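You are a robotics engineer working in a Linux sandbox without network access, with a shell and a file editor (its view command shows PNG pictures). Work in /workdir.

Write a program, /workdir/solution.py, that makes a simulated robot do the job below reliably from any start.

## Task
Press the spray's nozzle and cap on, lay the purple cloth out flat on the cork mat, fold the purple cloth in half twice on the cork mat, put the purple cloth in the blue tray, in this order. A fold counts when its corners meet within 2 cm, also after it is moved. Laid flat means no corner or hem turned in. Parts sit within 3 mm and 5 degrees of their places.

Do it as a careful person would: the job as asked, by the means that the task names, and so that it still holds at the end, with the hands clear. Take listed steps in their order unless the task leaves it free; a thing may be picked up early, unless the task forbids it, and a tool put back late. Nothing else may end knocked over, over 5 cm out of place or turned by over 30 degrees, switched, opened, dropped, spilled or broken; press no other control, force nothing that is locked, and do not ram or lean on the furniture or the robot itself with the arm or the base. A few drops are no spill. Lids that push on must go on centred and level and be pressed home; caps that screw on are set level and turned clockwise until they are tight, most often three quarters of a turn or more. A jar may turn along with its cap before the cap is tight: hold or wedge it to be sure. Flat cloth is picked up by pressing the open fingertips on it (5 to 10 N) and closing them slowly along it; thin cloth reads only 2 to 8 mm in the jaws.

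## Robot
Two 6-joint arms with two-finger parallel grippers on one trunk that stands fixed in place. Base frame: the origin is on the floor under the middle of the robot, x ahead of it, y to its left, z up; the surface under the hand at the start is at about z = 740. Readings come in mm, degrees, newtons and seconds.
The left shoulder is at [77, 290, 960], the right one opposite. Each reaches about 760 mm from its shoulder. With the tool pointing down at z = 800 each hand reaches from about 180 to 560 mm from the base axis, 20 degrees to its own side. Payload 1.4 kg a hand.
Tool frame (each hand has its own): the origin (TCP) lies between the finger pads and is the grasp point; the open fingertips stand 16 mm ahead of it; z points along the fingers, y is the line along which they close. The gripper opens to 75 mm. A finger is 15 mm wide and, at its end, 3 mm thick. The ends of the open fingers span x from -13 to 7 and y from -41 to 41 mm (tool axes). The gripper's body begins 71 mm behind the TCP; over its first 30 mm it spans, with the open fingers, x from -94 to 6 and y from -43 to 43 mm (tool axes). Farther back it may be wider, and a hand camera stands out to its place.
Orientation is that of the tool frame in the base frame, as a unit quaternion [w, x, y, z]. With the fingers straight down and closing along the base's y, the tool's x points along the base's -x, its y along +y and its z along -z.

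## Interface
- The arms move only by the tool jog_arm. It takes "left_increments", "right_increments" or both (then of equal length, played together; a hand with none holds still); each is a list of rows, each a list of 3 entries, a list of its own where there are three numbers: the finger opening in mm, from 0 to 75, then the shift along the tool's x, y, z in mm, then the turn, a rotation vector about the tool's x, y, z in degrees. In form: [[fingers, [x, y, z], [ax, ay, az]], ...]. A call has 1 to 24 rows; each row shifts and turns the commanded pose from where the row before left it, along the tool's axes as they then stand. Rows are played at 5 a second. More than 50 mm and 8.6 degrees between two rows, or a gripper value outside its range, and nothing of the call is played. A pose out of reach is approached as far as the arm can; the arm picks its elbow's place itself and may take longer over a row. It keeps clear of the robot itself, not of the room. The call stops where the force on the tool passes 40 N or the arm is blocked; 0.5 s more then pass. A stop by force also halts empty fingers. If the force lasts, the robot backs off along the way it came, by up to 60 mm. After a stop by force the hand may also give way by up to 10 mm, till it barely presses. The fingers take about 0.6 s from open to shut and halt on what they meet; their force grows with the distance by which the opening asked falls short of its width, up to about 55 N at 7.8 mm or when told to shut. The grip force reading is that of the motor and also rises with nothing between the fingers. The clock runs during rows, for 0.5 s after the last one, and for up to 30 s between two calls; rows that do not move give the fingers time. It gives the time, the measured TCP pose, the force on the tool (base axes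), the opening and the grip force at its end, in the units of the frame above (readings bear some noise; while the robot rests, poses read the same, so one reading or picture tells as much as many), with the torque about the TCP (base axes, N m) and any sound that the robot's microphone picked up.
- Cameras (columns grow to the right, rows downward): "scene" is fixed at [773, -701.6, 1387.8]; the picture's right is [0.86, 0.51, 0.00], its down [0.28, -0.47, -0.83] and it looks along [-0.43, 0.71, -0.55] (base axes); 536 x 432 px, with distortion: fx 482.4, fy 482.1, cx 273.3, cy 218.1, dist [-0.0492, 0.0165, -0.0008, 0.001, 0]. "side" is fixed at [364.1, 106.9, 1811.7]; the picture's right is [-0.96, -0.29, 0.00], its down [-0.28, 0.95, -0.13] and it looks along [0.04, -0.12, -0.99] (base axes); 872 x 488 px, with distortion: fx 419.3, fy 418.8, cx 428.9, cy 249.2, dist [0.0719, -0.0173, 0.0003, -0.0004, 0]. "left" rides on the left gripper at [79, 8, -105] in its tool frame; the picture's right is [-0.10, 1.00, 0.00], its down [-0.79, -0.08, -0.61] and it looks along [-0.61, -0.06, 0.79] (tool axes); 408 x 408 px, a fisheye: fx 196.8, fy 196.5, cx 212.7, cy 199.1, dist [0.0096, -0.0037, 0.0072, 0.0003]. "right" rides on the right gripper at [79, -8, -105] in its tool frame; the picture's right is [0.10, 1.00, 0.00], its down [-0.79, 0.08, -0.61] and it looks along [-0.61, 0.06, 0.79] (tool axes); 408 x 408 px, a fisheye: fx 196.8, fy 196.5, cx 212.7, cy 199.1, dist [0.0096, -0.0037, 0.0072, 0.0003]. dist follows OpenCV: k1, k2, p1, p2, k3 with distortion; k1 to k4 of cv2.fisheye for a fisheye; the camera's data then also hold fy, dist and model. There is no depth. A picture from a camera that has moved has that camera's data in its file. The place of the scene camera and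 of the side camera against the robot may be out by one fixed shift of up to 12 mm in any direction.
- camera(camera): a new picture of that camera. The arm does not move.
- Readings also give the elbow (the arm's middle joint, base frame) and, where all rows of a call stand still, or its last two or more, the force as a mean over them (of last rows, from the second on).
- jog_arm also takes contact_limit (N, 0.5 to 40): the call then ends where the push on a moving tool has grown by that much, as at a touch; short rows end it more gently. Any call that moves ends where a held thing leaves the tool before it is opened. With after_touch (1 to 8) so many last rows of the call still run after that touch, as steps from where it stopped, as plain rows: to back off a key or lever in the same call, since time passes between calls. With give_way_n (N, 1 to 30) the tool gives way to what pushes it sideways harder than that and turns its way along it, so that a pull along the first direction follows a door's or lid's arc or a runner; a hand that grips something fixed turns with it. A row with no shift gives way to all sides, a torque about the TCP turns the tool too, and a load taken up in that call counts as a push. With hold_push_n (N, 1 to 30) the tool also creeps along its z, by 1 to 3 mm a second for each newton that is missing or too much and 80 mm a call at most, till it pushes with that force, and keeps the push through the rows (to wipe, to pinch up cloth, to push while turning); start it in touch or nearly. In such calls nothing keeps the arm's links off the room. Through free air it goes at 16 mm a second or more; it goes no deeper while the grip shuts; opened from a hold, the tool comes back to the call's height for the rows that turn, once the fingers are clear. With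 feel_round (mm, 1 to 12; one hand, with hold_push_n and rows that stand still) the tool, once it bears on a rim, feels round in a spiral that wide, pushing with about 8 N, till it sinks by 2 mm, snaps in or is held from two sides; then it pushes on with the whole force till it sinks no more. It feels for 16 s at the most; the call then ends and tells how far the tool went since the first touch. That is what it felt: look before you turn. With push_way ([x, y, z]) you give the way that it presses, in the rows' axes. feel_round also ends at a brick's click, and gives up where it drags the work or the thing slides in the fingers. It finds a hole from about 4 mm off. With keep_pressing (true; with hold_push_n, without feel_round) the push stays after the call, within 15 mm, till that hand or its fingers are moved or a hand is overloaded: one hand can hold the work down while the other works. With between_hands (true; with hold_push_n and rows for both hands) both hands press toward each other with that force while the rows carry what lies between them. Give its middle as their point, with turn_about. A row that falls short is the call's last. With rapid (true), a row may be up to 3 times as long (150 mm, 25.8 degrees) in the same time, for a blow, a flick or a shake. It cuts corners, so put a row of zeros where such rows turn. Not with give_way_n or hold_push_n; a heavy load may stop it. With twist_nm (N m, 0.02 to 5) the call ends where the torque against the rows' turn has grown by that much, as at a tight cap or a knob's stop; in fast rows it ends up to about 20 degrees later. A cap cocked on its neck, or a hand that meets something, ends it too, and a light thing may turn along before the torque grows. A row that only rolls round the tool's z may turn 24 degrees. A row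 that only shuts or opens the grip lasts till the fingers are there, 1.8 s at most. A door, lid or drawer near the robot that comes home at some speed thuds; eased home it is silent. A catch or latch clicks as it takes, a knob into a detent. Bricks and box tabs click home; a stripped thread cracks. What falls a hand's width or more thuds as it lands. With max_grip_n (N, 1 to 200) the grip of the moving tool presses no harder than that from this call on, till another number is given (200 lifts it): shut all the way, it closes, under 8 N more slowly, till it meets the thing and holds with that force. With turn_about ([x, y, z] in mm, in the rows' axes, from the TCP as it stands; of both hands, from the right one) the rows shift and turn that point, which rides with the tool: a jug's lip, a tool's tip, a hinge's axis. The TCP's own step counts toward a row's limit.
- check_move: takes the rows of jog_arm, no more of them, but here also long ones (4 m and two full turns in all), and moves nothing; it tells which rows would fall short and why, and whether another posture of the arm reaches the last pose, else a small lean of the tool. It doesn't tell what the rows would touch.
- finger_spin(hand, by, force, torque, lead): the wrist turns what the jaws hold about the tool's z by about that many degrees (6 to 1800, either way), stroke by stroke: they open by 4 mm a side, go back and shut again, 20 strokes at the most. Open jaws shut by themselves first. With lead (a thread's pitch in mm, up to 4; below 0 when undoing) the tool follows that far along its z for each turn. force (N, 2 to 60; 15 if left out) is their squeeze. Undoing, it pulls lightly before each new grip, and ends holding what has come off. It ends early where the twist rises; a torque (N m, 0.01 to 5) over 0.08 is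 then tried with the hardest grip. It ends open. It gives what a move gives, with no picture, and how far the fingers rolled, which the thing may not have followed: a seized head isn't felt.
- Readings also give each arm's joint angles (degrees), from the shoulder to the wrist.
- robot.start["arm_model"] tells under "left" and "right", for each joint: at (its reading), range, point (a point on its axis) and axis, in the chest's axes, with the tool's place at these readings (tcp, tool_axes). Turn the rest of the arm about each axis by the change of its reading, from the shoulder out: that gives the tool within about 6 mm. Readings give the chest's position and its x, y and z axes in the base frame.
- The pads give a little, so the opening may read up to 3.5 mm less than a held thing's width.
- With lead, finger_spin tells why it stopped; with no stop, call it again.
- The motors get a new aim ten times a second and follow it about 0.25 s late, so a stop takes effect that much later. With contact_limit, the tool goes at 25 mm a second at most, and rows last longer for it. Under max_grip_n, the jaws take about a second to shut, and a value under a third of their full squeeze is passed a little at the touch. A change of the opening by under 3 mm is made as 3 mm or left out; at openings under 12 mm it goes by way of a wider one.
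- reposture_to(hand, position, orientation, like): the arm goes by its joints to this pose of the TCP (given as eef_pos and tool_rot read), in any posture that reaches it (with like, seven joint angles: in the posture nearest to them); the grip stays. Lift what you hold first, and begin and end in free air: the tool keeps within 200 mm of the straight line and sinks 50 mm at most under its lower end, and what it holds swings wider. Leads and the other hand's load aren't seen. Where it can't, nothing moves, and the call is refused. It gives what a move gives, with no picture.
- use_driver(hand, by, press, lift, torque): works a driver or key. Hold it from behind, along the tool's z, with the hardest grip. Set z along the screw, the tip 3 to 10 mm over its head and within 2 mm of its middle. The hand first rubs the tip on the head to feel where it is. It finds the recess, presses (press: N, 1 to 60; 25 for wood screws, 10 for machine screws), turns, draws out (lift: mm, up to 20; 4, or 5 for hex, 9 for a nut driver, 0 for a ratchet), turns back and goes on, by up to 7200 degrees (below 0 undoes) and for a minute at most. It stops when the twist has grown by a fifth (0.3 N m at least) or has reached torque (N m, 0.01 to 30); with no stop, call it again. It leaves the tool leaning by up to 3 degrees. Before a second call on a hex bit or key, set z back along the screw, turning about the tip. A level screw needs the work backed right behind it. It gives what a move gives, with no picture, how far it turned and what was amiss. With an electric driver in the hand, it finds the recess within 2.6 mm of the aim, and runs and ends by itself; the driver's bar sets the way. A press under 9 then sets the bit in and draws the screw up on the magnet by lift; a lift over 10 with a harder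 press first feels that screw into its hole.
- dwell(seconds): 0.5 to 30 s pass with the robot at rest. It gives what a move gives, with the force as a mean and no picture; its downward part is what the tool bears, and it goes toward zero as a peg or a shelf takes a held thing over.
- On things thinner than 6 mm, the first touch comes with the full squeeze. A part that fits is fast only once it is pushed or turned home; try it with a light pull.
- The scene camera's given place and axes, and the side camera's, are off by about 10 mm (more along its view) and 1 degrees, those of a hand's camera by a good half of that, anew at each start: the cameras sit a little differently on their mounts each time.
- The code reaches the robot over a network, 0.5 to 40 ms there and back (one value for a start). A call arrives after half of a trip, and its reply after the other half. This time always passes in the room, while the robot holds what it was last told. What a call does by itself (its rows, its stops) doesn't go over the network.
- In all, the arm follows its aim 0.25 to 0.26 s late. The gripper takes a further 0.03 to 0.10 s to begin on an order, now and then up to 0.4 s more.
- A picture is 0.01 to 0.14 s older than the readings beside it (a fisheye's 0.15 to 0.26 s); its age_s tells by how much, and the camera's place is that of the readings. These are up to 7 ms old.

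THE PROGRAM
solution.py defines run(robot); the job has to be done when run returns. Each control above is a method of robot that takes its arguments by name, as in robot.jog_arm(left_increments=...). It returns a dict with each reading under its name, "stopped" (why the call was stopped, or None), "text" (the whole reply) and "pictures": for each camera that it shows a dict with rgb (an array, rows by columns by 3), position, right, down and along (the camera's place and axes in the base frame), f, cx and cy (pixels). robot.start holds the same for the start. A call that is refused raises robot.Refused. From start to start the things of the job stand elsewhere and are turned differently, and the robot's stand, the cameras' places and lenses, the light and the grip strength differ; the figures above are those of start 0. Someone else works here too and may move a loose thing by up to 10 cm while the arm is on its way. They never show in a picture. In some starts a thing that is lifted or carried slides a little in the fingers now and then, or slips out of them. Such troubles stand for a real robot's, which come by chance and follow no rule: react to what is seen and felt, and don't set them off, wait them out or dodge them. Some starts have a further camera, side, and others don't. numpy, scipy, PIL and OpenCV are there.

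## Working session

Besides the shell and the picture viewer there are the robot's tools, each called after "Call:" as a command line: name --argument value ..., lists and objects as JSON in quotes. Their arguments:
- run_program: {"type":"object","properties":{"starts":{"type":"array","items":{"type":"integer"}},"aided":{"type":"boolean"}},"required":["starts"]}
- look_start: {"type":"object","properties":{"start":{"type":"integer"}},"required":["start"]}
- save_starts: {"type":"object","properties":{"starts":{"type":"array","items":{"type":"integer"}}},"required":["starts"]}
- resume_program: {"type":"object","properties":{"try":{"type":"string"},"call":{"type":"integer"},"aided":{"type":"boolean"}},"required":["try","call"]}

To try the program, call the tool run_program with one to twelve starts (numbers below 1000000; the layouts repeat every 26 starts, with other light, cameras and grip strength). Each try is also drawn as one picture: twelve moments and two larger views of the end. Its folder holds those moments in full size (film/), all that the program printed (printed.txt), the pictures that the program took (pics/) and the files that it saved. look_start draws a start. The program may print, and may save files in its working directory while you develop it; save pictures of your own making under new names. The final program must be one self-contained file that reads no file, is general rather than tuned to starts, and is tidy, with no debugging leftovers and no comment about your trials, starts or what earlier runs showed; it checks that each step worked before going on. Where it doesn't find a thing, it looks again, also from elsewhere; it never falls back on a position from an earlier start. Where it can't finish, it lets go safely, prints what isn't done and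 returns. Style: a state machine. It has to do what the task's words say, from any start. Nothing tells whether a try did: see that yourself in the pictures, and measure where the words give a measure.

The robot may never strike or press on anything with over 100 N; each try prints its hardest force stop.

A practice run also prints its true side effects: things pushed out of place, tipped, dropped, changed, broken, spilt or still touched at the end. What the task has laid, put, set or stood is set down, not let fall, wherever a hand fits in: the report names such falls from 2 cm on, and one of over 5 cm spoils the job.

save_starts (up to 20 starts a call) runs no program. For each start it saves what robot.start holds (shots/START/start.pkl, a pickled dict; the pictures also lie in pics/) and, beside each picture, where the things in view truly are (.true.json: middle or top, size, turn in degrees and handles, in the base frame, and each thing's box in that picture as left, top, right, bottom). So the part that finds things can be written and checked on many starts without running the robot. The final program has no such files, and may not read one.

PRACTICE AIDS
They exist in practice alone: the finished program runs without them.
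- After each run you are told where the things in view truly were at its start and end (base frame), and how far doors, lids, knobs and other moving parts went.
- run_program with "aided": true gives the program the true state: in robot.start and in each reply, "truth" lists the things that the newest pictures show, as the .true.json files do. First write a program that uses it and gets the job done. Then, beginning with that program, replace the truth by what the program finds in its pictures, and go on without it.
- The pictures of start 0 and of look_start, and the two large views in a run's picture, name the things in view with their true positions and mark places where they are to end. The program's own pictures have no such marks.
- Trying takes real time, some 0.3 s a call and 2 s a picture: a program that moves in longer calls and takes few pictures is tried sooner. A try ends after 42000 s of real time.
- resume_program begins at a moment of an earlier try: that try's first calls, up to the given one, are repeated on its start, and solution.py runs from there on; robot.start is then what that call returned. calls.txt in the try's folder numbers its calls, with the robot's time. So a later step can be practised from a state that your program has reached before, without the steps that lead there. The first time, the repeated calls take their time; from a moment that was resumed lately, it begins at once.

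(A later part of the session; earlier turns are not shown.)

```bash
cd /workdir && cat src/job.py
```

```text
# ---------------------------------------------------------------- the job

class Job:
    """The state machine. Each state does one step, checks it and returns the next state."""

    # Places over the mat's middle (x, y outward, z) and postures (yaw, tilt, lean) from which a hand sees the mat.
    SIGHTS = [(-80, 250, 250, -20, 0, 0), (-20, 150, 200, -60, 15, 0), (40, 130, 185, 20, 25, 10), (-60, 110, 130, -90, -15, 10),
              (-60, 120, 230, 40, -10, -15), (60, 200, 220, -30, 35, 0), (-110, 170, 185, -30, 10, -20)]
    # Places (x, y from the mat's middle) and postures (yaw, tilt) from which the right hand sees the spray's parts.
    LOOKOUTS = [(-150, -230, -15, 0), (-40, -330, 35, 20), (0, -150, -45, 20), (60, -200, -10, 35), (-100, -100, 0, 10),
                (-100, -380, 60, -5), (-140, -140, -70, -15)]

    def __init__(self, robot):
        self.rig = Rig(robot)
        self.left, self.right = self.rig.arms
        self.loose = [Nozzle, Cap]
        self.bottle = self.part = self.seen = None
        self.held_last, self.areas = [], []
        self.visits = {}

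    def count(self, name, most):
        """Count one more go at something, and give up if there have been too many."""
        self.visits[name] = self.visits.get(name, 0) + 1
        if self.visits[name] > most:
            raise GiveUp(f"{name} did not work in {most} goes")
        return self.visits[name]

    def calibrate(self):
        """Find the mat, and fit both arms' models and the fixed cameras to it."""
        rig = self.rig
        self.count("finding the mat", 3)
        rig.mat = Mat.find([View(rig.picture(name)) for name in rig.fixed])
        if rig.mat is None:
            raise Failed("the mat is not to be seen")
        middle = vec(np.clip(rig.mat.centre[0], 420.0, 470.0), *rig.mat.centre[1:])
        glide(rig, {arm: home(arm) for arm in rig.arms}, {arm: [OPEN] for arm in rig.arms})
        for arm in rig.arms:
            side = arm.kin.sign
            for x, y, z, yaw, tilt, lean in self.SIGHTS:
                pose = middle + vec(x, side * y, z), tool_axes(side * yaw, tilt, side * lean)
                if arm.margin(*pose) > 2.0:
                    glide(rig, {arm: pose})
                    arm.look()
            glide(rig, {arm: home(arm)})
            if len(arm.model.poses) < 4:
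                raise Failed(f"the {arm.side} hand's camera does not show the mat")
        return self.find_parts

    def find_parts(self):
        """Look over the bench for the bottle and the loose parts."""
        rig, arm, kind = self.rig, self.right, self.loose[0]
        go = self.count(f"putting the {kind.name} on", 9)
        views = [rig.look("scene")]
        views = views if rig.fixed["scene"] is not None else []
        wanted = [Bottle] + [kind for kind in self.loose[::-1] if not isinstance(arm.held, kind)]
        rig.posts = {}
        for x, y, yaw, tilt in self.LOOKOUTS:
            pose = vec(max(min(rig.mat.centre[0], 500.0) + x, 290.0), rig.mat.centre[1] + y, 985.0), tool_axes(yaw, tilt)
            if strain(arm, *pose) < 1000.0:
                glide(rig, {arm: pose}, None if arm.held else {arm: [OPEN]})
                views.append(arm.look())
            if len(views) > 3:
                found = {}
                for each in wanted:
                    found[each] = each.find(views, rig.mat, [part for part in found.values() if part])
                if all(found.values()):
                    break
        st('found', 'bottle', 'nozzle', 'cap')
        rig.posts = {part.name: part.post for part in found.values() if part}
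        if found[Bottle] is None:
            raise Failed("the bottle is not to be seen standing on the bench")
        self.bottle, self.part = found[Bottle], found.get(kind)
        self.bottle.orient(views)
        return self.push_part if arm.held else self.inspect_part if self.part else self.check_part

    def inspect_part(self):
        """See from close by how the part rests."""
        arm, part, views = self.right, self.part, []
        out = outward(arm, part.centre)
        for turn in (-35.0, 35.0, None, 90.0, -90.0):
            turn = wrap(2.0 * (heading(self.part.axis) - out)) / 2.0 if turn is None else turn
            views.append(peek(arm, part.centre, out + turn))
            if len(views) > 1:
                self.part = type(part).rested(views, self.rig.mat, part.centre, (3.5, 1.5, 0.5, 0.2))
                log('   inspect', self.part.centre, self.part.axis, [round(self.part.agreement(view), 2) for view in views])
                st('seen', part.name)
                if max(self.part.agreement(view) for view in views[-2:]) < 0.6:
                    raise Failed(f"the {part.name} is not where it was seen")
                if self.part.orient(views):
                    self.rig.posts[part.name] = self.part.post
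                    return self.take_part if self.part.axis[2] < -0.7 else self.turn_part
        raise Failed(f"the {part.name}'s open end is not to be seen")

    def turn_part(self):
        self.count(f"standing the {self.part.name} up", 8)
        self.part = turn_over(self.right, self.part)
        return self.inspect_part

    def take_part(self):
        """Pick the standing part up with a tilt of the hand that also suits the push."""
        arm, part = self.right, self.part
        picks = grasp_poses(arm, part, FINE)[1] + 0.1 * np.abs(wrap(FINE_YAWS - outward(arm, part.centre)))
        puts = pressing_costs(arm, self.bottle, part.seat + part.hold, FINE)
        costs = picks + puts.reshape(-1, 72).min(1).repeat(72) + np.abs(FINE_TILTS - 10.0)
        log('   take', yt(FINE[costs.argmin()]), costs.min(), picks[costs.argmin()])
        awkward = costs.min() > puts.min() + 100.0 or FINE_TILTS[costs.argmin()] > max(FINE_TILTS[puts.argmin()], 10.0) + 6.0
        if awkward and norm(part.centre - free_spot(self.rig, part)) > 80.0:
            self.count(f"fetching the {part.name}", 4)
            grasp(arm, part, FINE[(picks + np.abs(FINE_TILTS - 10.0)).argmin()])
            self.part = type(part)(put_aside(arm) + UP * part.height)
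            return self.inspect_part
        grasp(arm, part, FINE[costs.argmin()])
        return self.push_part

    def push_part(self):
        if not push_on(self.right, self.bottle):
            put_aside(self.right)
            raise Failed("the part did not go on the bottle")
        let_go(self.right)
        return self.check_part

    def check_part(self):
        """Measure how high the part sits on the bottle."""
        arm, bottle, kind = self.right, self.bottle, self.loose[0]
        views = [peek(arm, bottle.foot + UP * 80.0, outward(arm, bottle.centre) + turn) for turn in (55.0, -55.0)]
        bottle.fit(views, (3.0, 1.0, 0.3, 0.1))
        self.rig.posts["bottle"] = bottle.post
        seat = bottle.foot + UP * (kind.seat + kind.length / 2)
        part = kind(seat + UP * 8.0, -UP).fit(views, (3.5, 1.0, 0.3, 0.1), [UP])
        proud = part.centre[2] - seat[2]
        log('RESULT', kind.name, part.centre - seat, [round(each.agreement(view), 2) for view in views for each in (part, bottle)])
        st('end', kind.name, 'bottle')
        if max(part.agreement(view) for view in views) < 0.45:
            raise Failed(f"the {kind.name} is not on the bottle")
        if proud > 1.8 and self.count(f"pressing the {kind.name} home", 99) <= 3:
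            press_home(arm, bottle, kind)
            return self.check_part
        if proud > 3.0:
            raise GiveUp(f"the {kind.name} sits {proud:.0f} mm too high")
        self.loose.pop(0)
        return self.find_parts if self.loose else self.look_at_cloth

    def look_at_cloth(self):
        """Tell from the cloth's outline whether it lies flat on the mat, or else how to open it further."""
        self.count("laying the cloth flat", 30)
        seen = self.seen = survey(self.rig)
        quad = Quad(seen)
        show(seen, quad, 'look')
        on_mat = (np.abs(self.rig.mat.local(quad.corners)) < MAT_HALF - 2.0).all()
        if on_mat and quad.sides.min() > SIDE - 12.0 and quad.gaps.max() < 9.0 and quad.wobble < 9.0:
            self.held_last, self.areas = [], []
            return self.fold_first
        self.areas.append(seen.area)
        stuck = len(self.areas) > 4 and max(self.areas[-4:]) < min(max(self.areas[:-4]) + 0.03, 0.88)
        away = np.abs(self.rig.mat.local(seen.centre)).max() > 170.0
        return self.fetch_cloth if stuck or away else self.spread_cloth

    def fetch_cloth(self):
        """Bring the cloth to the mat with one hand, which also shakes its folds out."""
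        self.held_last, self.areas = [], []
        fetch(self.rig, self.seen, sorted(self.seen.corners, key=lambda corner: norm(corner.point - self.rig.mat.centre) + corner.angle))
        return self.look_at_cloth

    def spread_cloth(self):
        grips = choose_grips(self.rig, self.seen, self.held_last)
        if grips is None:
            return self.fetch_cloth
        unlike, tips, postures = grips
        mark(tips, unlike)
        self.held_last = spread(self.rig, self.seen, tips, postures)
        return self.look_at_cloth

    def fold_first(self):
        """Fold the near half under the far half."""
        rig, quad = self.rig, Quad(self.seen)
        middles = quad.corners + quad.ways / 2.0
        ends = middles[[middles[:, 1].argmax(), middles[:, 1].argmin()]]
        line = unit(ends[0] - ends[1])
        tips = {arm: end - arm.kin.sign * line * 15.0 for arm, end in zip(rig.arms, ends)}
        before()
        pinch_crease(rig, self.seen, tips, np.cross(line, UP), 46.0, 6.0)
        fold(rig, rig.arms, along(180.0), work_place(rig) - vec(120.0, 0.0, 0.0), LEAN())
        self.seen = survey(rig)
        show(self.seen, Quad(self.seen), 'fold1')
        return self.fold_second

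    def fold_second(self):
        """Fold the left half under the right half."""
        rig, quad = self.rig, Quad(self.seen)
        longer = quad.sides.argmax() % 2
        way = unit(quad.ways[longer] - quad.ways[longer + 2])
        before()
        pinch_crease(rig, self.seen, {self.left: quad.centre}, way * np.sign(way[1]), 62.0, 9.0)
        fold(rig, [self.left], along(90.0), at_height([max(quad.centre[0], rig.mat.centre[0] - 60.0), rig.mat.centre[1] + 110.0], MAT_Z), LEAN())
        self.seen = survey(rig)
        show(self.seen, Quad(self.seen), 'fold2')
        return self.fetch_cloth

    def recover(self):
        """Get the hands clear after a step that did not work, and start again from what is to be seen."""
        rig = self.rig
        if rig.mat is None:
            return self.calibrate
        if not self.loose:
            self.put_cloth_down()
        for arm in rig.arms:
            if arm.held is None and arm.width < 30.0:
                arm.fingers(arm.width + 20.0, 3)
            if arm.point[2] < 940.0:
                arm.move(at_height(arm.point, min(arm.point[2] + 100.0, 950.0)), arm.axes, step=15.0)
        return self.find_parts if self.loose else self.look_at_cloth

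    def put_cloth_down(self):
        """Lay down a cloth that is still held."""
        arms = holding(self.rig)
        if len(arms) == 2:
            self.rig.play({arm: path(arm.aimed, tip_pose(at_height(tip_of(arm.aimed), MAT_Z + 25.0), arm.aimed[1]), 20.0) for arm in arms})
            release(self.rig, arms)
        elif arms:
            other = self.left if arms[0] is self.right else self.right
            glide(self.rig, {other: home(other)}, {other: [OPEN]})
            drape(self.rig, arms[0])
```

```bash
cd /workdir && cat src/arm.py src/plan.py
```

```text
# ---------------------------------------------------------------- arms

class Failed(Exception):
    """A step did not work; the message says what was seen or felt."""


class GiveUp(Exception):
    """The job cannot be finished; the message says why."""


def path(start, end, step=30.0, turn=7.0):
    """Evenly spaced poses on the straight way from one pose to another, without the first."""
    spin = to_rotvec(start[1].T @ end[1])
    count = int(np.ceil(max(1.0, norm(end[0] - start[0]) / step, norm(spin) / turn)))
    return [(start[0] + (end[0] - start[0]) * k / count, start[1] @ from_rotvec(spin * k / count))
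            for k in range(1, count + 1)]


class Arm:
    """One arm. Its point and axes are the true pose of the tool, as far as the model knows it."""

    LINK_GIVE = vec(0.04, 0.04, 0.05, 0.5, 0.7, 0.7)
    MOTOR_GIVE = vec(0.15, 0.125, 0.125, 1.8, 2.2, 2.5)

    def __init__(self, rig, side, start):
        self.rig, self.side = rig, side
        self.kin = Kinematics(start["arm_model"][side], start["chest position"])
        self.read(start)
        camera = View(start["pictures"][side])
        point, axes = self.aim = self.kin.forward(self.q)
        self.model = TrueArm(self.kin, (axes.T @ (camera.origin - point), axes.T @ camera.axes))
        self.grip = min(self.width, OPEN)
        self.held, self.unloaded = None, []

    def read(self, reply):
        angles = np.delete(np.array(reply[self.side + "_joint angles"], float), 2)
        self.q = self.kin.inverse(np.array(reply[self.side + "_eef_pos"], float), self.kin.forward(angles)[1])
        if np.abs(self.q - angles).max() > 1.0:
            self.q = angles
        self.width = reply[self.side + "_grip_width"]
        self.force = np.array(reply.get(self.side + "_mean force") or reply[self.side + "_ft_force"], float)

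    @property
    def pose(self):
        return self.model.tool(self.q)

    @property
    def point(self):
        return self.pose[0]

    @property
    def axes(self):
        return self.pose[1]

    @property
    def aimed(self):
        """The true pose that the motors are told to hold."""
        return self.model.tool(self.kin.inverse(*self.aim))

    def resync(self, lost, exact=False):
        """Keep the notion of the commanded pose near the measured one: stops and limits change it."""
        point, axes = self.kin.forward(self.q)
        miss, turn = point - self.aim[0], to_rotvec(self.aim[1].T @ axes)
        share = 1.0 if lost else 0.0 if exact else 1.0 if norm(miss) > 20.0 or norm(turn) > 6.0 else 0.15
        self.aim = self.aim[0] + share * miss, self.aim[1] @ from_rotvec(share * turn)

    def margin(self, point, axes):
        return self.kin.margin(self.model.joints(point, axes))

    def rows(self, poses, grips):
        """Rows that take the commanded pose through true poses, and the commanded pose after each."""
        rows, aims = [], [self.aim]
        for pose, grip in zip(poses, grips):
            point, axes = aims[-1]
            goal = aims[-1] if pose is None else self.kin.forward(self.model.joints(*pose))
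            shift, turn = axes.T @ (goal[0] - point), to_rotvec(axes.T @ goal[1])
            shift, turn = shift / max(1.0, norm(shift) / 49.0), turn / max(1.0, norm(turn) / 8.5)
            rows.append([float(np.clip(grip, 0.0, OPEN)), shift.tolist(), turn.tolist()])
            aims.append((point + axes @ shift, axes @ from_rotvec(turn)))
        return rows, aims[1:]

    def play(self, poses, grips=None, **options):
        return self.rig.play({self: poses}, None if grips is None else {self: grips}, **options)

    def move(self, point, axes=None, step=30.0, grip=None, **options):
        start = self.aimed
        poses = path(start, (np.asarray(point, float), start[1] if axes is None else axes), step)
        return self.play(poses, None if grip is None else [grip] * len(poses), **options)

    def shift(self, by, **options):
        return self.move(self.aimed[0] + by, **options)

    def sink(self, goal, axes, most=3.0, step=2.5, onward=False):
        """Go straight down to a point in short steps, or till the push passes most (N), gives way or something snaps.

        Under a push the soft joints would swing the tool aside, so the command leads against that.
        It starts in free air unless it goes onward from a touch. Returns the push, the height and whether it snapped."""
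        self.unloaded = self.unloaded if onward else []
        point, push, peak, snapped = self.point, 3.0 * onward, 0.0, False
        for _ in range(70):
            give = vec(0.0, 0.0, -np.clip(point[2] - goal[2], 0.5, step), 0.0, 0.0, 0.0)
            if push:
                give = self.kin.deflection(self.q, self.LINK_GIVE + self.MOTOR_GIVE)
                give *= -min(3.0, 4.0 / give[2])
            lean = to_rotvec(axes @ self.axes.T) - self.kin.deflection(self.q, self.LINK_GIVE)[3:] * push
            lean *= 0.25 * (norm(lean) > 1.5)
            aside = at_height(goal - point, 0.0) * (0.8 if push else 0.45)
            aimed = self.aimed
            stopped = self.play([(aimed[0] + give[:3] + aside, from_rotvec(give[3:] + lean) @ aimed[1]), None, None], exact=True)
            recent = self.unloaded[-8:] or [self.force[2]]
            push = self.force[2] - np.median(recent)
            if push < np.clip(np.ptp(recent) + 1.5, 3.0, 6.0):
                self.unloaded.append(self.force[2])
                push = 0.0
            point = self.point + self.kin.deflection(self.q, self.LINK_GIVE)[:3] * push
            peak, snapped = max(peak, push), "snap" in str(self.rig.reply.get("heard"))
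            log('      sink', round(push, 1), point - goal, self.force, snapped)
            if snapped or stopped or push > most or peak > max(push + 6.0, 9.0) or point[2] < goal[2] + 0.4:
                break
            if push and norm((point - goal)[:2]) > 7.0:
                break
        return push, point[2], snapped

    def fingers(self, opening, rows=1, **options):
        openings = np.linspace(min(self.width, OPEN), opening, rows + 1)[1:]
        return self.play([None] * rows, openings, **options)

    def glimpse(self):
        """The hand camera's view, placed by the arm's model alone: best for seeing things against the hand."""
        self.play([None] * 2)
        view = View(self.rig.picture(self.side))
        view.origin, view.axes = self.model.camera(self.q)
        return view

    def look(self):
        """The hand camera's view, placed by the mat. A view from a new posture also refines the model."""
        view = self.glimpse()
        if all(np.abs(pose[0] - self.q).max() > 5.0 for pose in self.model.poses):
            self.model.learn(view, self.q, self.width, self.rig.mat)
        view.origin, view.axes = self.model.camera(self.q)
        self.rig.mat.locate(view, (0.25, 1.5))
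        return view


class Rig:
    """The robot: both arms and the fixed cameras."""

    def __init__(self, robot):
        self.robot = robot
        self.left, self.right = self.arms = [Arm(self, side, robot.start) for side in ("left", "right")]
        self.fixed = {name: None for name in ("scene", "side") if name in robot.start["pictures"]}
        self.mat = None
        self.posts = {}

    def picture(self, name):
        return self.robot.camera(camera=name)["pictures"][name]

    def look(self, name):
        """A fixed camera's view, placed by the mat the first time that it shows the mat well."""
        view = View(self.picture(name))
        if self.fixed[name] is not None:
            view.origin, view.axes = self.fixed[name]
        elif self.mat.locate(view, (1.0, 15.0)) is not None:
            self.fixed[name] = view.origin, view.axes
        return view

    def play(self, poses, grips=None, exact=False, **options):
        """Play poses (None: stay) and openings for one arm or both. Returns why it stopped, if it did."""
        grips = grips or {}
        count = max(len(p) for p in poses.values())
        plans = {}
        for arm, way in poses.items():
            openings = list(grips.get(arm, [arm.grip]))
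            plans[arm] = arm.rows(list(way) + [None] * (count - len(way)), openings + openings[-1:] * count)
        for first in range(0, count, 24):
            rows = {arm.side + "_increments": plan[0][first:first + 24] for arm, plan in plans.items()}
            self.reply = self.robot.jog_arm(**rows, **options)
            for arm in self.arms:
                arm.read(self.reply)
            for arm, (played, aims) in plans.items():
                last = min(first + 24, count) - 1
                arm.grip, arm.aim = played[last][0], aims[last]
                arm.resync(bool(self.reply["stopped"]) or "hold_push_n" in options, exact)
            if self.reply["stopped"]:
                return self.reply["stopped"]
        return None


# ---------------------------------------------------------------- choosing postures

PAD = vec(2.0, 0.0, 16.0)
HAND_BALLS = np.array([[-14, 20, -25, 14], [-40, 22, -55, 20], [-76, 34, -90, 22], [-20, 34, -90, 22],
                       [-26, 72, -118, 18], [-66, 58, -118, 18]], float)
HAND_BALLS = np.vstack([HAND_BALLS, HAND_BALLS * [1, -1, 1, 1],
                        [[-44, 0, -150, 48], [-52, 0, -200, 64], [40, 0, -135, 14], [80, 0, -104, 22]]])
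BALL_RADII = np.concatenate([HAND_BALLS[:, 3], [40.0, 36.0, 36.0, 36.0, 50.0, 62.0]])
CHEST_X, CHEST_TOP = 165.0, 960.0
# Room round the mat that is not the job's (low and high corner): wall, tray, parts board, repair stand, leaflet.
KEEP_OUT = np.array([[[-900, 480, 0], [900, 900, 2000]], [[85, 220, 0], [305, 440, 770]], [[-85, -500, 0], [135, -328, 757]],
                     [[-85, -900, 0], [135, -500, 782]], [[162, -900, 0], [360, -353, 1005]]], float)
YAWS, TILTS = (grid.ravel() for grid in np.meshgrid(np.arange(-180.0, 180.0, 7.5), np.arange(-20.0, 76.0, 5.0)))
POSTURES = tool_axes(YAWS, TILTS)
EASINGS = np.array([from_rotvec([x, y, 0.0]) @ rot(2, z) for x in range(-70, 71, 10) for y in range(-70, 71, 10)
                    for z in (-90, -65, -45, -30, -15, 0, 15, 30, 45, 65, 90) if np.hypot(x, y) < 75.0])


def angle_between(a, b):
    return np.degrees(np.arccos(np.clip(((a * b).sum((-1, -2)) - 1.0) / 2.0, -1.0, 1.0)))


def lowest_tip(axes):
    """How far the fingertips reach below the TCP."""
    return -axes[..., 2, 2] * 16.0 + np.maximum(-axes[..., 2, 0] * 7.0, axes[..., 2, 0] * 13.0)


def tip_pose(tip, axes, pad=PAD):
    """The pose that puts a spot of the pads over a point and the fingertips' lowest corner at its height."""
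    point = tip - axes @ pad
    point[..., 2] = tip[2] + lowest_tip(axes)
    return point, axes


def tip_of(pose):
    return at_height(pose[0] + pose[1] @ PAD, pose[0][2] - lowest_tip(pose[1]))


def balls(arm, point, axes):
    """Centres of balls that cover the hand and the forearm."""
    _, elbow, wrist, hand = arm.kin.chain(arm.kin.inverse(point, axes))[:4]
    links = [elbow + (wrist - elbow) * share for share in (0.0, 0.25, 0.5, 0.75, 1.0)] + [(wrist + hand) / 2]
    return np.concatenate([point[..., None, :] + HAND_BALLS[:, :3] @ np.swapaxes(axes, -1, -2), np.stack(links, -2)], -2)


def gap(first, second):
    """The least distance between two sets of balls."""
    squares = (first ** 2).sum(-1)[..., None] + (second ** 2).sum(-1)[..., None, :] - 2.0 * first @ np.swapaxes(second, -1, -2)
    return (np.sqrt(np.abs(squares)) - BALL_RADII[:, None] - BALL_RADII).min((-1, -2))


def headroom(centres, rig, posts=None):
    """The least distance of balls from the bench, the chest, the room kept out of and upright posts."""
    x, y, z = np.moveaxis(centres, -1, 0)
    chest = np.hypot(np.maximum(x - CHEST_X, 0.0), np.maximum(z - CHEST_TOP, 0.0))
    room = np.minimum(z - TABLE_Z, chest)
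    local = np.concatenate([rig.mat.local(centres), z[..., None]], -1)
    for low, high in KEEP_OUT:
        room = np.minimum(room, norm(np.maximum(np.maximum(low - local, local - high), 0.0)))
    for place, radius, top in (rig.posts if posts is None else posts).values():
        beside = np.maximum(norm(centres[..., :2] - place[:2]) - radius, 0.0)
        room = np.minimum(room, np.hypot(beside, np.maximum(z - top, 0.0)))
    return (room - BALL_RADII).min(-1)


def strain(arm, point, axes, lifts=(0.0,), spare=3.0, posts=None):
    """A cost for what poses lack of reach and room, also when lifted; 1000 or more if they cannot be taken."""
    cost = 0.0
    for lift in lifts:
        margin = arm.margin(point + UP * lift, axes)
        room = headroom(balls(arm, point + UP * lift, axes), arm.rig, posts)
        cost = cost + 1000.0 * (margin < spare) + 4.0 * np.maximum(8.0 - margin, 0.0)
        cost = cost + 1000.0 * (room < 2.0) + 2.0 * np.maximum(12.0 - room, 0.0)
    return cost


def best_postures(tips, options, costs, lifts=(0.0,)):
    """The cheapest of each arm's options for its fingertips' spot that keep the arms apart, and the cost of them all."""
    arms = list(tips)
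    costs = [costs[arm] + strain(arm, *tip_pose(tips[arm], options[arm]), lifts) for arm in arms]
    order = [np.argsort(cost)[:150] for cost in costs]
    if len(arms) == 1:
        return {arms[0]: options[arms[0]][order[0][0]]}, costs[0].min()
    first, second = (balls(arm, *tip_pose(tips[arm], options[arm][best])) for arm, best in zip(arms, order))
    apart = gap(first[:, None], second[None])
    total = costs[0][order[0]][:, None] + costs[1][order[1]] + 1000.0 * (apart < 12.0) + 2.0 * np.maximum(40.0 - apart, 0.0)
    picks = np.unravel_index(total.argmin(), total.shape)
    return {arm: options[arm][best[pick]] for arm, best, pick in zip(arms, order, picks)}, total.min()


def home(arm):
    """A pose at the arm's own side, clear of the work."""
    return vec(300.0, 250.0 * arm.kin.sign, 1030.0), tool_axes(-10.0 * arm.kin.sign, 5.0)


def joint_ways(ends, step=35.0):
    """Poses for each arm between two sets of joint angles, in equal numbers of rows, kept from dipping to the bench."""
    for count in range(1, 200):
        ways = {arm: arm.model.tool(a + (b - a) * np.linspace(0, 1, count + 1)[:, None]) for arm, (a, b) in ends.items()}
        if all(norm(np.diff(points, axis=0)).max() < step and angle_between(axes[1:], axes[:-1]).max() < 7.5
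               for points, axes in ways.values()):
            break
    for points, _ in ways.values():
        points[:, 2] = np.maximum(points[:, 2], min(points[0, 2], points[-1, 2], MAT_Z + 110.0))
    return ways


def glide(rig, goals, grips=None):
    """Move hands through free air by their joints, by the shortest route that keeps them clear."""
    now = {arm: arm.kin.inverse(*arm.aim) for arm in rig.arms}
    end = {arm: arm.model.joints(*goals[arm]) if arm in goals else now[arm] for arm in rig.arms}
    rest = {arm: arm.model.joints(*home(arm)) for arm in rig.arms}
    stops = {arm: [(now[arm], now[arm]), (end[arm], end[arm]), (now[arm], end[arm])]
             + [(rest[arm], rest[arm]), (rest[arm], end[arm]), (now[arm], rest[arm])] * (arm in goals) for arm in rig.arms}
    routes = [[now, end]] + [[now, *({rig.left: a, rig.right: b} for a, b in zip(left, right)), end]
                             for left in stops[rig.left] for right in stops[rig.right]]
    best = None
    for route in sorted(routes, key=lambda r: sum(max(np.abs(a[arm] - b[arm]).max() for arm in a) for a, b in zip(r, r[1:]))):
        legs = [joint_ways({arm: (a[arm], b[arm]) for arm in a}) for a, b in zip(route, route[1:])
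                if any(a[arm] is not b[arm] for arm in a)]
        if not legs:
            return None
        ways = {arm: [np.concatenate([leg[arm][k][1:] for leg in legs]) for k in (0, 1)] for arm in rig.arms}
        covers = [balls(arm, *ways[arm]) for arm in rig.arms]
        room = np.min([gap(*covers) - 10.0] + [headroom(cover, rig) for arm, cover in zip(rig.arms, covers) if arm in goals], 0)
        lack = min(15.0, room[0], room[-1]) - 1.0 - room.min()
        if best is None or lack < best[0]:
            best = lack, ways
        if lack <= 0.0:
            break
    if best[0] > 15.0:
        raise Failed("there is no clear way for the arms")
    return rig.play({arm: list(zip(*best[1][arm])) for arm in goals}, grips)


def plan_carry(starts, ways, wishes, step=22.0):
    """Poses that lead fingertips along ways together, each hand as near as it can be to the axes wished for, and their cost."""
    last, poses, worst = starts, {arm: [] for arm in ways}, 0.0
    for k in range(len(next(iter(ways.values())))):
        tips = {arm: way[k] for arm, way in ways.items()}
        options = {arm: EASINGS @ wishes[arm][k] for arm in ways}
        costs = {arm: angle_between(EASINGS, np.eye(3)) + angle_between(options[arm], last[arm][1]) ** 2 / 60.0 for arm in ways}
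        postures, cost = best_postures(tips, options, costs)
        goals, worst = {arm: tip_pose(tips[arm], postures[arm]) for arm in ways}, max(worst, cost)
        count = max(len(path(last[arm], goals[arm], step)) for arm in ways)
        for arm in ways:
            start, spin = tip_of(last[arm]), to_rotvec(last[arm][1].T @ postures[arm])
            poses[arm] += [tip_pose(start + (tips[arm] - start) * share, last[arm][1] @ from_rotvec(spin * share))
                           for share in np.arange(1, count + 1) / count]
        last = goals
    return poses, worst
```

```bash
cd /workdir && cat src/clothsee.py src/dev.py src/exp_base.py src/exp_job.py src/view.py
```

```text
# ---------------------------------------------------------------- seeing the cloth

SIDE = 297.0


def purple(image):
    """How purple each pixel is, from 0 to 1."""
    red, green, blue = np.moveaxis(image, -1, 0)
    return np.clip((np.minimum(red, blue) - green) / (red + green + blue + 0.08) / 0.07, 0.0, 1.0)


def bare(image):
    """How surely each pixel shows the bench, the mat or the tray, from 0 to 1."""
    return (1.0 - purple(image)) * ((image.max(-1) > 0.55) | (image[..., 0] > 1.5 * image[..., 2] + 0.05))


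class TopMap:
    """A plan of the bench at 1 mm a cell; rows run along x and columns along y."""

    def __init__(self, low, high):
        self.low = np.asarray(low, float)[:2]
        x, y = np.meshgrid(np.arange(low[0], high[0]), np.arange(low[1], high[1]), indexing="ij")
        self.xy = np.stack([x, y], -1)

    def of(self, view, image, z):
        return view.sample(image, np.dstack([self.xy, np.full(self.xy.shape[:2], z)]))


def cloth_map(views, plan, z=MAT_Z + 2.0):
    """Cells that some view shows purple and none shows as bare bench, mat or tray."""
    cloth, ground = (np.max([plan.of(view, kind(view.image), z) for view in views], axis=0) for kind in (purple, bare))
    return (cloth > 0.5) & (ground < 0.5)


class Outline:
    """The cloth's outline on the bench, as points 1 mm apart, with its convex corners."""

    def __init__(self, mask, plan):
        contour = max(cv2.findContours(mask.astype(np.uint8), cv2.RETR_EXTERNAL, cv2.CHAIN_APPROX_NONE)[0], key=len)
        points = ndimage.gaussian_filter1d(contour[:, 0, ::-1] + plan.low, 1.5, axis=0, mode="wrap")
        points = np.vstack([points, points[:1]])
        length = np.concatenate([[0.0], np.cumsum(norm(np.diff(points, axis=0)))])
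        steps = np.arange(0.0, length[-1], 1.0)
        self.points = np.column_stack([np.interp(steps, length, column) for column in points.T] + [0 * steps + MAT_Z])
        self.area = cv2.contourArea(contour) / SIDE ** 2
        self.centre = at_height(plan.xy[mask].mean(0), MAT_Z)
        if self.turning(20).sum() < 0:
            self.points = self.points[::-1]
        turning = self.turning(22)
        peaks = (turning == ndimage.maximum_filter1d(turning, 41, mode="wrap")) & (turning > 28.0)
        self.corners = [Corner(self, index) for index in np.flatnonzero(peaks)]

    def turning(self, reach):
        ahead = np.roll(self.points, -reach, 0) - self.points
        return wrap(heading(ahead) - heading(np.roll(ahead, reach, 0)))

    def stretch(self, first, last):
        return self.points[np.arange(first, last) % len(self.points)]


class Corner:
    """A convex corner of the outline: its point, its inner angle and the direction into the cloth."""

    def __init__(self, outline, index):
        self.index = index
        self.point = outline.points[index]
        back, ahead = outline.stretch(index - 40, index - 8)[::-1], outline.stretch(index + 8, index + 40)
        self.sides = [unit(side[16:].mean(0) - side[:16].mean(0)) for side in (back, ahead)]
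        self.angle = np.degrees(np.arccos(np.clip(self.sides[0] @ self.sides[1], -1.0, 1.0)))
        self.inward = unit(unit(back.mean(0) - self.point) + unit(ahead.mean(0) - self.point))


class Quad:
    """Four straight lines fitted to an outline. The corners run anticlockwise."""

    def __init__(self, outline):
        points = outline.points
        box = np.pad(cv2.boxPoints(cv2.minAreaRect(points[:, :2].astype(np.float32))), [(0, 0), (0, 1)], constant_values=MAT_Z)
        corners = box[np.argsort(heading(box - box.mean(0)))].astype(float)
        for _ in range(4):
            ways = np.roll(corners, -1, 0) - corners
            share = ((points[:, None] - corners) * ways).sum(-1) / norm(ways) ** 2
            off = np.cross(points[:, None] - corners, unit(ways))[..., 2]
            lines = []
            for k in range(4):
                near = (np.abs(off).argmin(1) == k) & (np.abs(share[:, k] - 0.5) < 0.42)
                slope, shift = np.polyfit(share[near, k], off[near, k], 1) if near.sum() > 20 else (0.0, 0.0)
                out = np.cross(unit(ways[k]), UP)
                lines.append((corners[k] + shift * out, ways[k] + slope * out))
            corners = np.array([p + u * np.cross(q - p, v)[2] / np.cross(u, v)[2] for (p, u), (q, v) in zip(lines[-1:] + lines, lines)])
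        self.corners, self.centre = corners, corners.mean(0)
        self.ways = np.roll(corners, -1, 0) - corners
        self.sides = norm(self.ways)
        self.gaps = norm(points[:, None] - corners).min(0)
        self.wobble = np.abs(off).min(1).max()


def reach_of(view, point, way, aside, span):
    """How far the cloth reaches from a point along a way, on lines moved aside by a vector, within a span of distances."""
    steps = np.arange(*span, 0.5)
    points = point + steps[:, None] * way + np.linspace(0.0, 1.0, 7)[:, None, None] * aside
    shown = view.sample(purple(view.image), points) > 0.5
    return float(np.median(steps[len(steps) - 1 - shown[:, ::-1].argmax(1)]))
import pickle,os,io,builtins,traceback
np.set_printoptions(precision=1,suppress=True,linewidth=160)
_log=open('dev.txt','w')
NCALL=[0];CALLS=[]
def log(*a):
    print(f'[{NCALL[0]}]',*[np.round(x,2) if isinstance(x,float) else x for x in a],file=_log,flush=True)
class Wrap:
    def __init__(s,robot): s.r=robot;s.start=robot.start;s.Refused=robot.Refused;s.truth={};s.note(robot.start);s.pics=[];s.rig=None
    def note(s,r):
        for t in r.get('truth') or []:
            if 'centre' in t or t['name'] not in s.truth: s.truth[t['name']]=t
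    def __getattr__(s,n):
        def f(**k):
            r=getattr(s.r,n)(**k);NCALL[0]+=1;s.note(r)
            if n!='camera': CALLS.append((NCALL[0],n,k,{a:b for a,b in r.items() if a not in('pictures','truth','text')}))
            if r.get('stopped'): log('STOP',n,r['stopped'])
            for l in r.get('text','').split('\n'):
                if l and not l.startswith(('t:','left_','right_','chest','left joints','right joints','stopped in row','stops so far','hardest press')) and n!='camera': log('TEXT',l[:300])
            return r
        return f
SHOTS=[]
_View=View
class View(_View):
    def __init__(s,p):
        super().__init__(p); s.pic=p; s.n=NCALL[0]; s.tag=''
        w=W[0]
        if w is not None:
            s.truth=dict(w.truth)
            if w.rig is not None and w.rig.mat is not None: s.arms={a.side:(a.pose,a.width,a.q,a.model.camera_mount()) for a in w.rig.arms}
        SHOTS.append(s)
W=[None]
def dump():
    rig=W[0].rig
    pickle.dump(({a:b for a,b in W[0].start.items() if a not in('pictures','truth','text')},CALLS),open('calls.pkl','wb'))
    pickle.dump(dict(mat=(rig.mat.centre,rig.mat.axes) if rig and rig.mat else None,shots=[{k:v for k,v in s.__dict__.items() if k in('pic','n','tag','truth','arms','origin','axes','mount')} for s in SHOTS]),open('shots.pkl','wb'))
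def T(name):
    return [t for n,t in W[0].truth.items() if name in n][0]
def world(p):
    m=W[0].rig.mat
    return m.centre+(np.array(p,float)-MATTRUE[0])@m.axes.T
MATTRUE=[None]
class _P(pickle.Pickler):
    def persistent_id(s,o): return 'robot' if o is W[0] else None
    def reducer_override(s,o):
        if isinstance(o,type) and globals().get(o.__name__) is o and o.__name__ in MINE: return _cls,(o.__name__,)
        return NotImplemented
def _cls(n): return globals()[n]
def _enc(o,seen):
    if o is W[0]: return ('@robot',)
    if isinstance(o,type): return ('@cls',o.__name__)
    if type(o).__name__ in MINE:
        if id(o) in seen: return ('@ref',id(o))
        seen.add(id(o)); return ('@obj',type(o).__name__,id(o),_enc({k:v for k,v in o.__dict__.items() if k not in('reply','pic','truth','seen','arms0')},seen))
    if isinstance(o,dict): return ('@dict',[(_enc(k,seen),_enc(v,seen)) for k,v in o.items()])
    if isinstance(o,list): return [_enc(v,seen) for v in o]
    if isinstance(o,tuple): return ('@tup',[_enc(v,seen) for v in o])
    return o
def _dec(o,seen):
    if isinstance(o,list): return [_dec(v,seen) for v in o]
    if isinstance(o,tuple):
        if o[0]=='@robot': return W[0]
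        if o[0]=='@cls': return globals()[o[1]]
        if o[0]=='@ref': return seen[o[1]]
        if o[0]=='@tup': return tuple(_dec(v,seen) for v in o[1])
        if o[0]=='@dict': return {_dec(k,seen):_dec(v,seen) for k,v in o[1]}
        x=seen[o[2]]=object.__new__(globals()[o[1]]);x.__dict__.update(_dec(o[3],seen));return x
    return o
class _Mine:
    def __contains__(s,n): return isinstance(globals().get(n),type) and getattr(globals()[n],'__module__','')==Rig.__module__ and n!='Wrap'
MINE=_Mine()
def checkpoint(name,extra=None):
    rig=W[0].rig
    rig.left.play([None])
    W[0].truth['@last']={k:v for k,v in LAST.items() if k in('prs','before')}
    pickle.dump((_enc((rig,extra),set()),NCALL[0],MATTRUE[0],W[0].truth),open(f'ck_{rig.reply["t"]:.1f}.pkl','wb'))
    log('CHECKPOINT',name,'t',rig.reply['t'],'call',NCALL[0])
def begin(robot):
    W[0]=w=Wrap(robot)
    if robot.start['t']>0:
        import glob
        fs=sorted(glob.glob(f'/workdir/runs/*/ck_{robot.start["t"]:.1f}.pkl'))
        for f in fs[::-1]:
            st,NCALL[0],MATTRUE[0],tr=pickle.load(open(f,'rb'))
            rig,extra=_dec(st,{})
            if norm(rig.right.kin.forward(rig.right.q)[0]-robot.start['right_eef_pos'])<1.5: break
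        else: raise SystemExit('no checkpoint '+str(fs))
        w.truth={**tr,**w.truth};LAST.update(tr.get('@last',{}));w.rig=rig;[a.resync(False) for a in rig.arms];rig.reply=robot.start
        return rig,extra
    if 'cork mat' in w.truth: MATTRUE[0]=np.array(w.truth['cork mat']['top'])
    return None,None
def run(robot):
    rig,extra=begin(robot)
    try: experiment(W[0],rig,extra)
    except Exception:
        log(traceback.format_exc()); print('EXC',traceback.format_exc()[-100:])
    finally: dump()
def tc(): return np.array([world(c) for c in T('cloth')['own_corners']])
def yt(A): return int(heading(-A[:,0])),int(round(np.degrees(np.arcsin(-A[2,0]))))
def spy(tag):
    if MATTRUE[0] is None or not globals().get('SPY'): return
    W[0].rig.look('scene').tag=tag; log('   spy',tag,tc().round().astype(int).tolist())
LAST={}
import random
def LEAN():
    LAST['lean']=random.choice(globals().get('LEANS',[0.,25.])); return LAST['lean']
def before():
    if MATTRUE[0] is not None: LAST['before']=tc()
def px(plan,p): return tuple(np.int32(np.array(plan.xy.shape[:2])-1-(np.asarray(p)[:2]-plan.low))[::-1].tolist())
def save_top():
    im=LAST['im']; plan=LAST['plan']; c=LAST['c']
    u,v=px(plan,c); u=int(np.clip(u,240,im.shape[1]-240)); v=int(np.clip(v,220,im.shape[0]-220))
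    out=im[v-220:v+220,u-240:u+240].copy()
    cv2.putText(out,LAST['text'],(5,432),0,.7,(0,255,255),2); cv2.imwrite(LAST['file'],out)
def mark(tips,unlike):
    for p in tips.values(): cv2.circle(LAST['im'],px(LAST['plan'],p),9,(0,255,0),2)
    LAST['text']+=f' u{unlike:.0f}'; save_top()
    if MATTRUE[0] is not None: log('   choose',round(unlike),[(int(norm(tc()-p).argmin()),int(norm(tc()-p).min())) for p in tips.values()])
def show(o,q,tag):
    plan=o.plan; view=o.views[0]
    im=np.clip(plan.of(view,view.image,745)[::-1,::-1,::-1]*190,0,255).astype(np.uint8).copy()
    for p in o.points[::4]: cv2.circle(im,px(plan,p),0,(0,255,255),-1)
    for k in o.corners: cv2.putText(im,str(int(k.angle)),px(plan,k.point-k.inward*16),0,.55,(255,255,255),1)
    text=f'{tag} a{o.area:.2f}'
    log('   QUAD',tag,'area',round(o.area,3),'sides',q.sides,'gaps',q.gaps,'wob',round(q.wobble,1))
    if MATTRUE[0] is not None:
        C=tc(); t=T('cloth'); text+=f" o{t['lies_open']}"
        for i,p in enumerate(C):
            cv2.circle(im,px(plan,p),4,(0,0,255),-1);cv2.putText(im,f'{i}:{int(p[2]-743)}',px(plan,p+[-16,0,0]),0,.55,(0,0,255),1)
        log('   TRUE',tag,t['lies_open'],'top',t['top_z'],'sides',norm(C-np.roll(C,-1,0)).round(),'z',(C[:,2]-743).round())
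        if tag=='fold1':
            B=LAST['before']; far=np.argsort(-B[:,0]); prs=[(i,min(far[2:],key=lambda j:abs(B[j,1]-B[i,1]))) for i in sorted(far[:2],key=lambda i:-B[i,1])]
            LAST['prs']=prs; log('   MISS1 lean',LAST.get('lean'),[(C[i]-C[j]).round().tolist() for i,j in prs])
            text+=' m'+str([int(norm(C[i]-C[j])) for i,j in prs])
        if tag in('fold2','tray') and 'prs' in LAST:
            (a,b),(c,d)=LAST['prs']; m=int(norm(C[:,None]-C).max())
            log('   MISS2',tag,'lean',LAST.get('lean'),'max',m,'first',[(C[i]-C[j]).round().tolist() for i,j in LAST['prs']],'second',[(C[i]-C[j]).round().tolist() for i,j in ((c,a),(d,b))])
            text+=f' m{m}'
    LAST.update(im=im,plan=plan,text=text,c=o.centre,file=f'top_{NCALL[0]:04d}.png'); save_top()
def tw(n): return world(T(n)['centre'])
def st(tag,*names):
    if MATTRUE[0] is None: return
    log('   ',tag,[(n,tw(n).round(1).tolist(),T(n).get('yaw'),T(n).get('tilt')) for n in names if any(n in k for k in W[0].truth)])
def misalign(arm,held,bottle):
    if MATTRUE[0] is None: return
    believed=arm.point+arm.axes@held.centre-bottle.centre; true=tw(held.name)-tw('bottle')+UP*13.5
    e=true-believed; a=unit(np.cross(arm.axes[:,1],UP))
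    log('   MISALIGN ahead',round(e@a,1),'side',round(e@arm.axes[:,1],1),'z',round(e[2],1),yt(arm.axes))
def experiment(w,rig,extra):
    if rig is None: job=Job(w); w.rig=job.rig; name='calibrate'
    else: job,name=extra
    name=(rig and globals().get('FORCE')) or name
    state=getattr(job,name)
    if not hasattr(job,'seen'):
        job.seen=survey(job.rig) if not job.loose and name!='look_at_cloth' else None
    if globals().get('NOSPRAY') and job.loose:
        job.loose=[]; job.find_parts=job.look_at_cloth
    while state and state.__name__ not in STOP and getattr(job.rig,'reply',{'t':0})['t']<globals().get('TMAX',1e9):
        log('STATE',state.__name__,getattr(job.rig,'reply',{'t':0})['t'])
        try: state=state()
        except (Failed,w.Refused) as e:
            log('FAILED',e); state=job.recover
        if 'find_parts' in job.__dict__ and job.rig.mat is not None and len(job.right.model.poses)>3: del job.find_parts
        if state and state.__name__ in CHECK: checkpoint(state.__name__,(job,state.__name__))
    log('END',job.visits)

# ---------------------------------------------------------------- cameras

class View:
    """One picture with its lens and its place in the base frame."""

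    def __init__(self, picture):
        self.image = balanced(np.asarray(picture["rgb"]))
        self.origin = np.array(picture["position"], float)
        axes = np.column_stack([picture["right"], picture["down"], picture["along"]])
        self.axes = Rotation.from_matrix(axes).as_matrix()
        self.focal = vec(picture["f"], picture.get("fy", picture["f"]))
        self.centre = vec(picture["cx"], picture["cy"])
        self.dist = np.array(picture.get("dist", np.zeros(5)), float)
        self.fisheye = picture.get("model") == "fisheye"

    def pixels(self, local):
        """Pixels of points given in the camera's own axes."""
        x, y, z = np.moveaxis(np.asarray(local, float), -1, 0)
        k = self.dist
        if self.fisheye:
            r = np.maximum(np.hypot(x, y), 1e-9)
            t = np.minimum(np.arctan2(r, z), 1.6)
            s = t * (1 + t * t * (k[0] + t * t * (k[1] + t * t * (k[2] + t * t * k[3])))) / r
            u, v = x * s, y * s
        else:
            z = np.maximum(z, 1e-3)
            x, y = np.clip(x / z, -1.8, 1.8), np.clip(y / z, -1.8, 1.8)
            r2 = np.minimum(x * x + y * y, 2.0)
            s = 1 + r2 * (k[0] + r2 * (k[1] + r2 * k[4]))
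            u = x * s + 2 * k[2] * x * y + k[3] * (r2 + 2 * x * x)
            v = y * s + k[2] * (r2 + 2 * y * y) + 2 * k[3] * x * y
        return np.stack([u, v], -1) * self.focal + self.centre

    def local_rays(self, pixels):
        """Unit directions of pixels in the camera's own axes."""
        uv = (np.asarray(pixels, float) - self.centre) / self.focal
        k = self.dist
        if self.fisheye:
            r = np.maximum(np.linalg.norm(uv, axis=-1, keepdims=True), 1e-9)
            t = r
            for _ in range(8):
                t = r / (1 + t * t * (k[0] + t * t * (k[1] + t * t * (k[2] + t * t * k[3]))))
            return np.concatenate([uv / r * np.sin(t), np.cos(t)], -1)
        xy, one = uv, np.ones_like(uv[..., :1])
        for _ in range(8):
            xy = xy + uv - (self.pixels(np.concatenate([xy, one], -1)) - self.centre) / self.focal
        rays = np.concatenate([xy, one], -1)
        return rays / np.linalg.norm(rays, axis=-1, keepdims=True)

    def project(self, points):
        return self.pixels((np.asarray(points, float) - self.origin) @ self.axes)

    def shows(self, pixels):
        """Whether pixels lie inside the picture and the lens's circle."""
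        inside = ((pixels > 1.0) & (pixels < np.array(self.image.shape[1::-1]) - 2.0)).all(-1)
        return inside & ((norm((pixels - self.centre) / self.focal) < 1.08) | (not self.fisheye))

    def rays(self, pixels):
        return self.local_rays(pixels) @ self.axes.T

    def on_plane(self, pixels, z):
        rays = self.rays(pixels)
        return self.origin + rays * ((z - self.origin[2]) / np.minimum(rays[..., 2:], -1e-3))

    def sample(self, image, points, fill=0):
        """An image's values where a grid of base-frame points appears in it."""
        uv = self.project(points).astype(np.float32)
        return cv2.remap(image, uv[..., 0], uv[..., 1], cv2.INTER_LINEAR, borderValue=fill)
```

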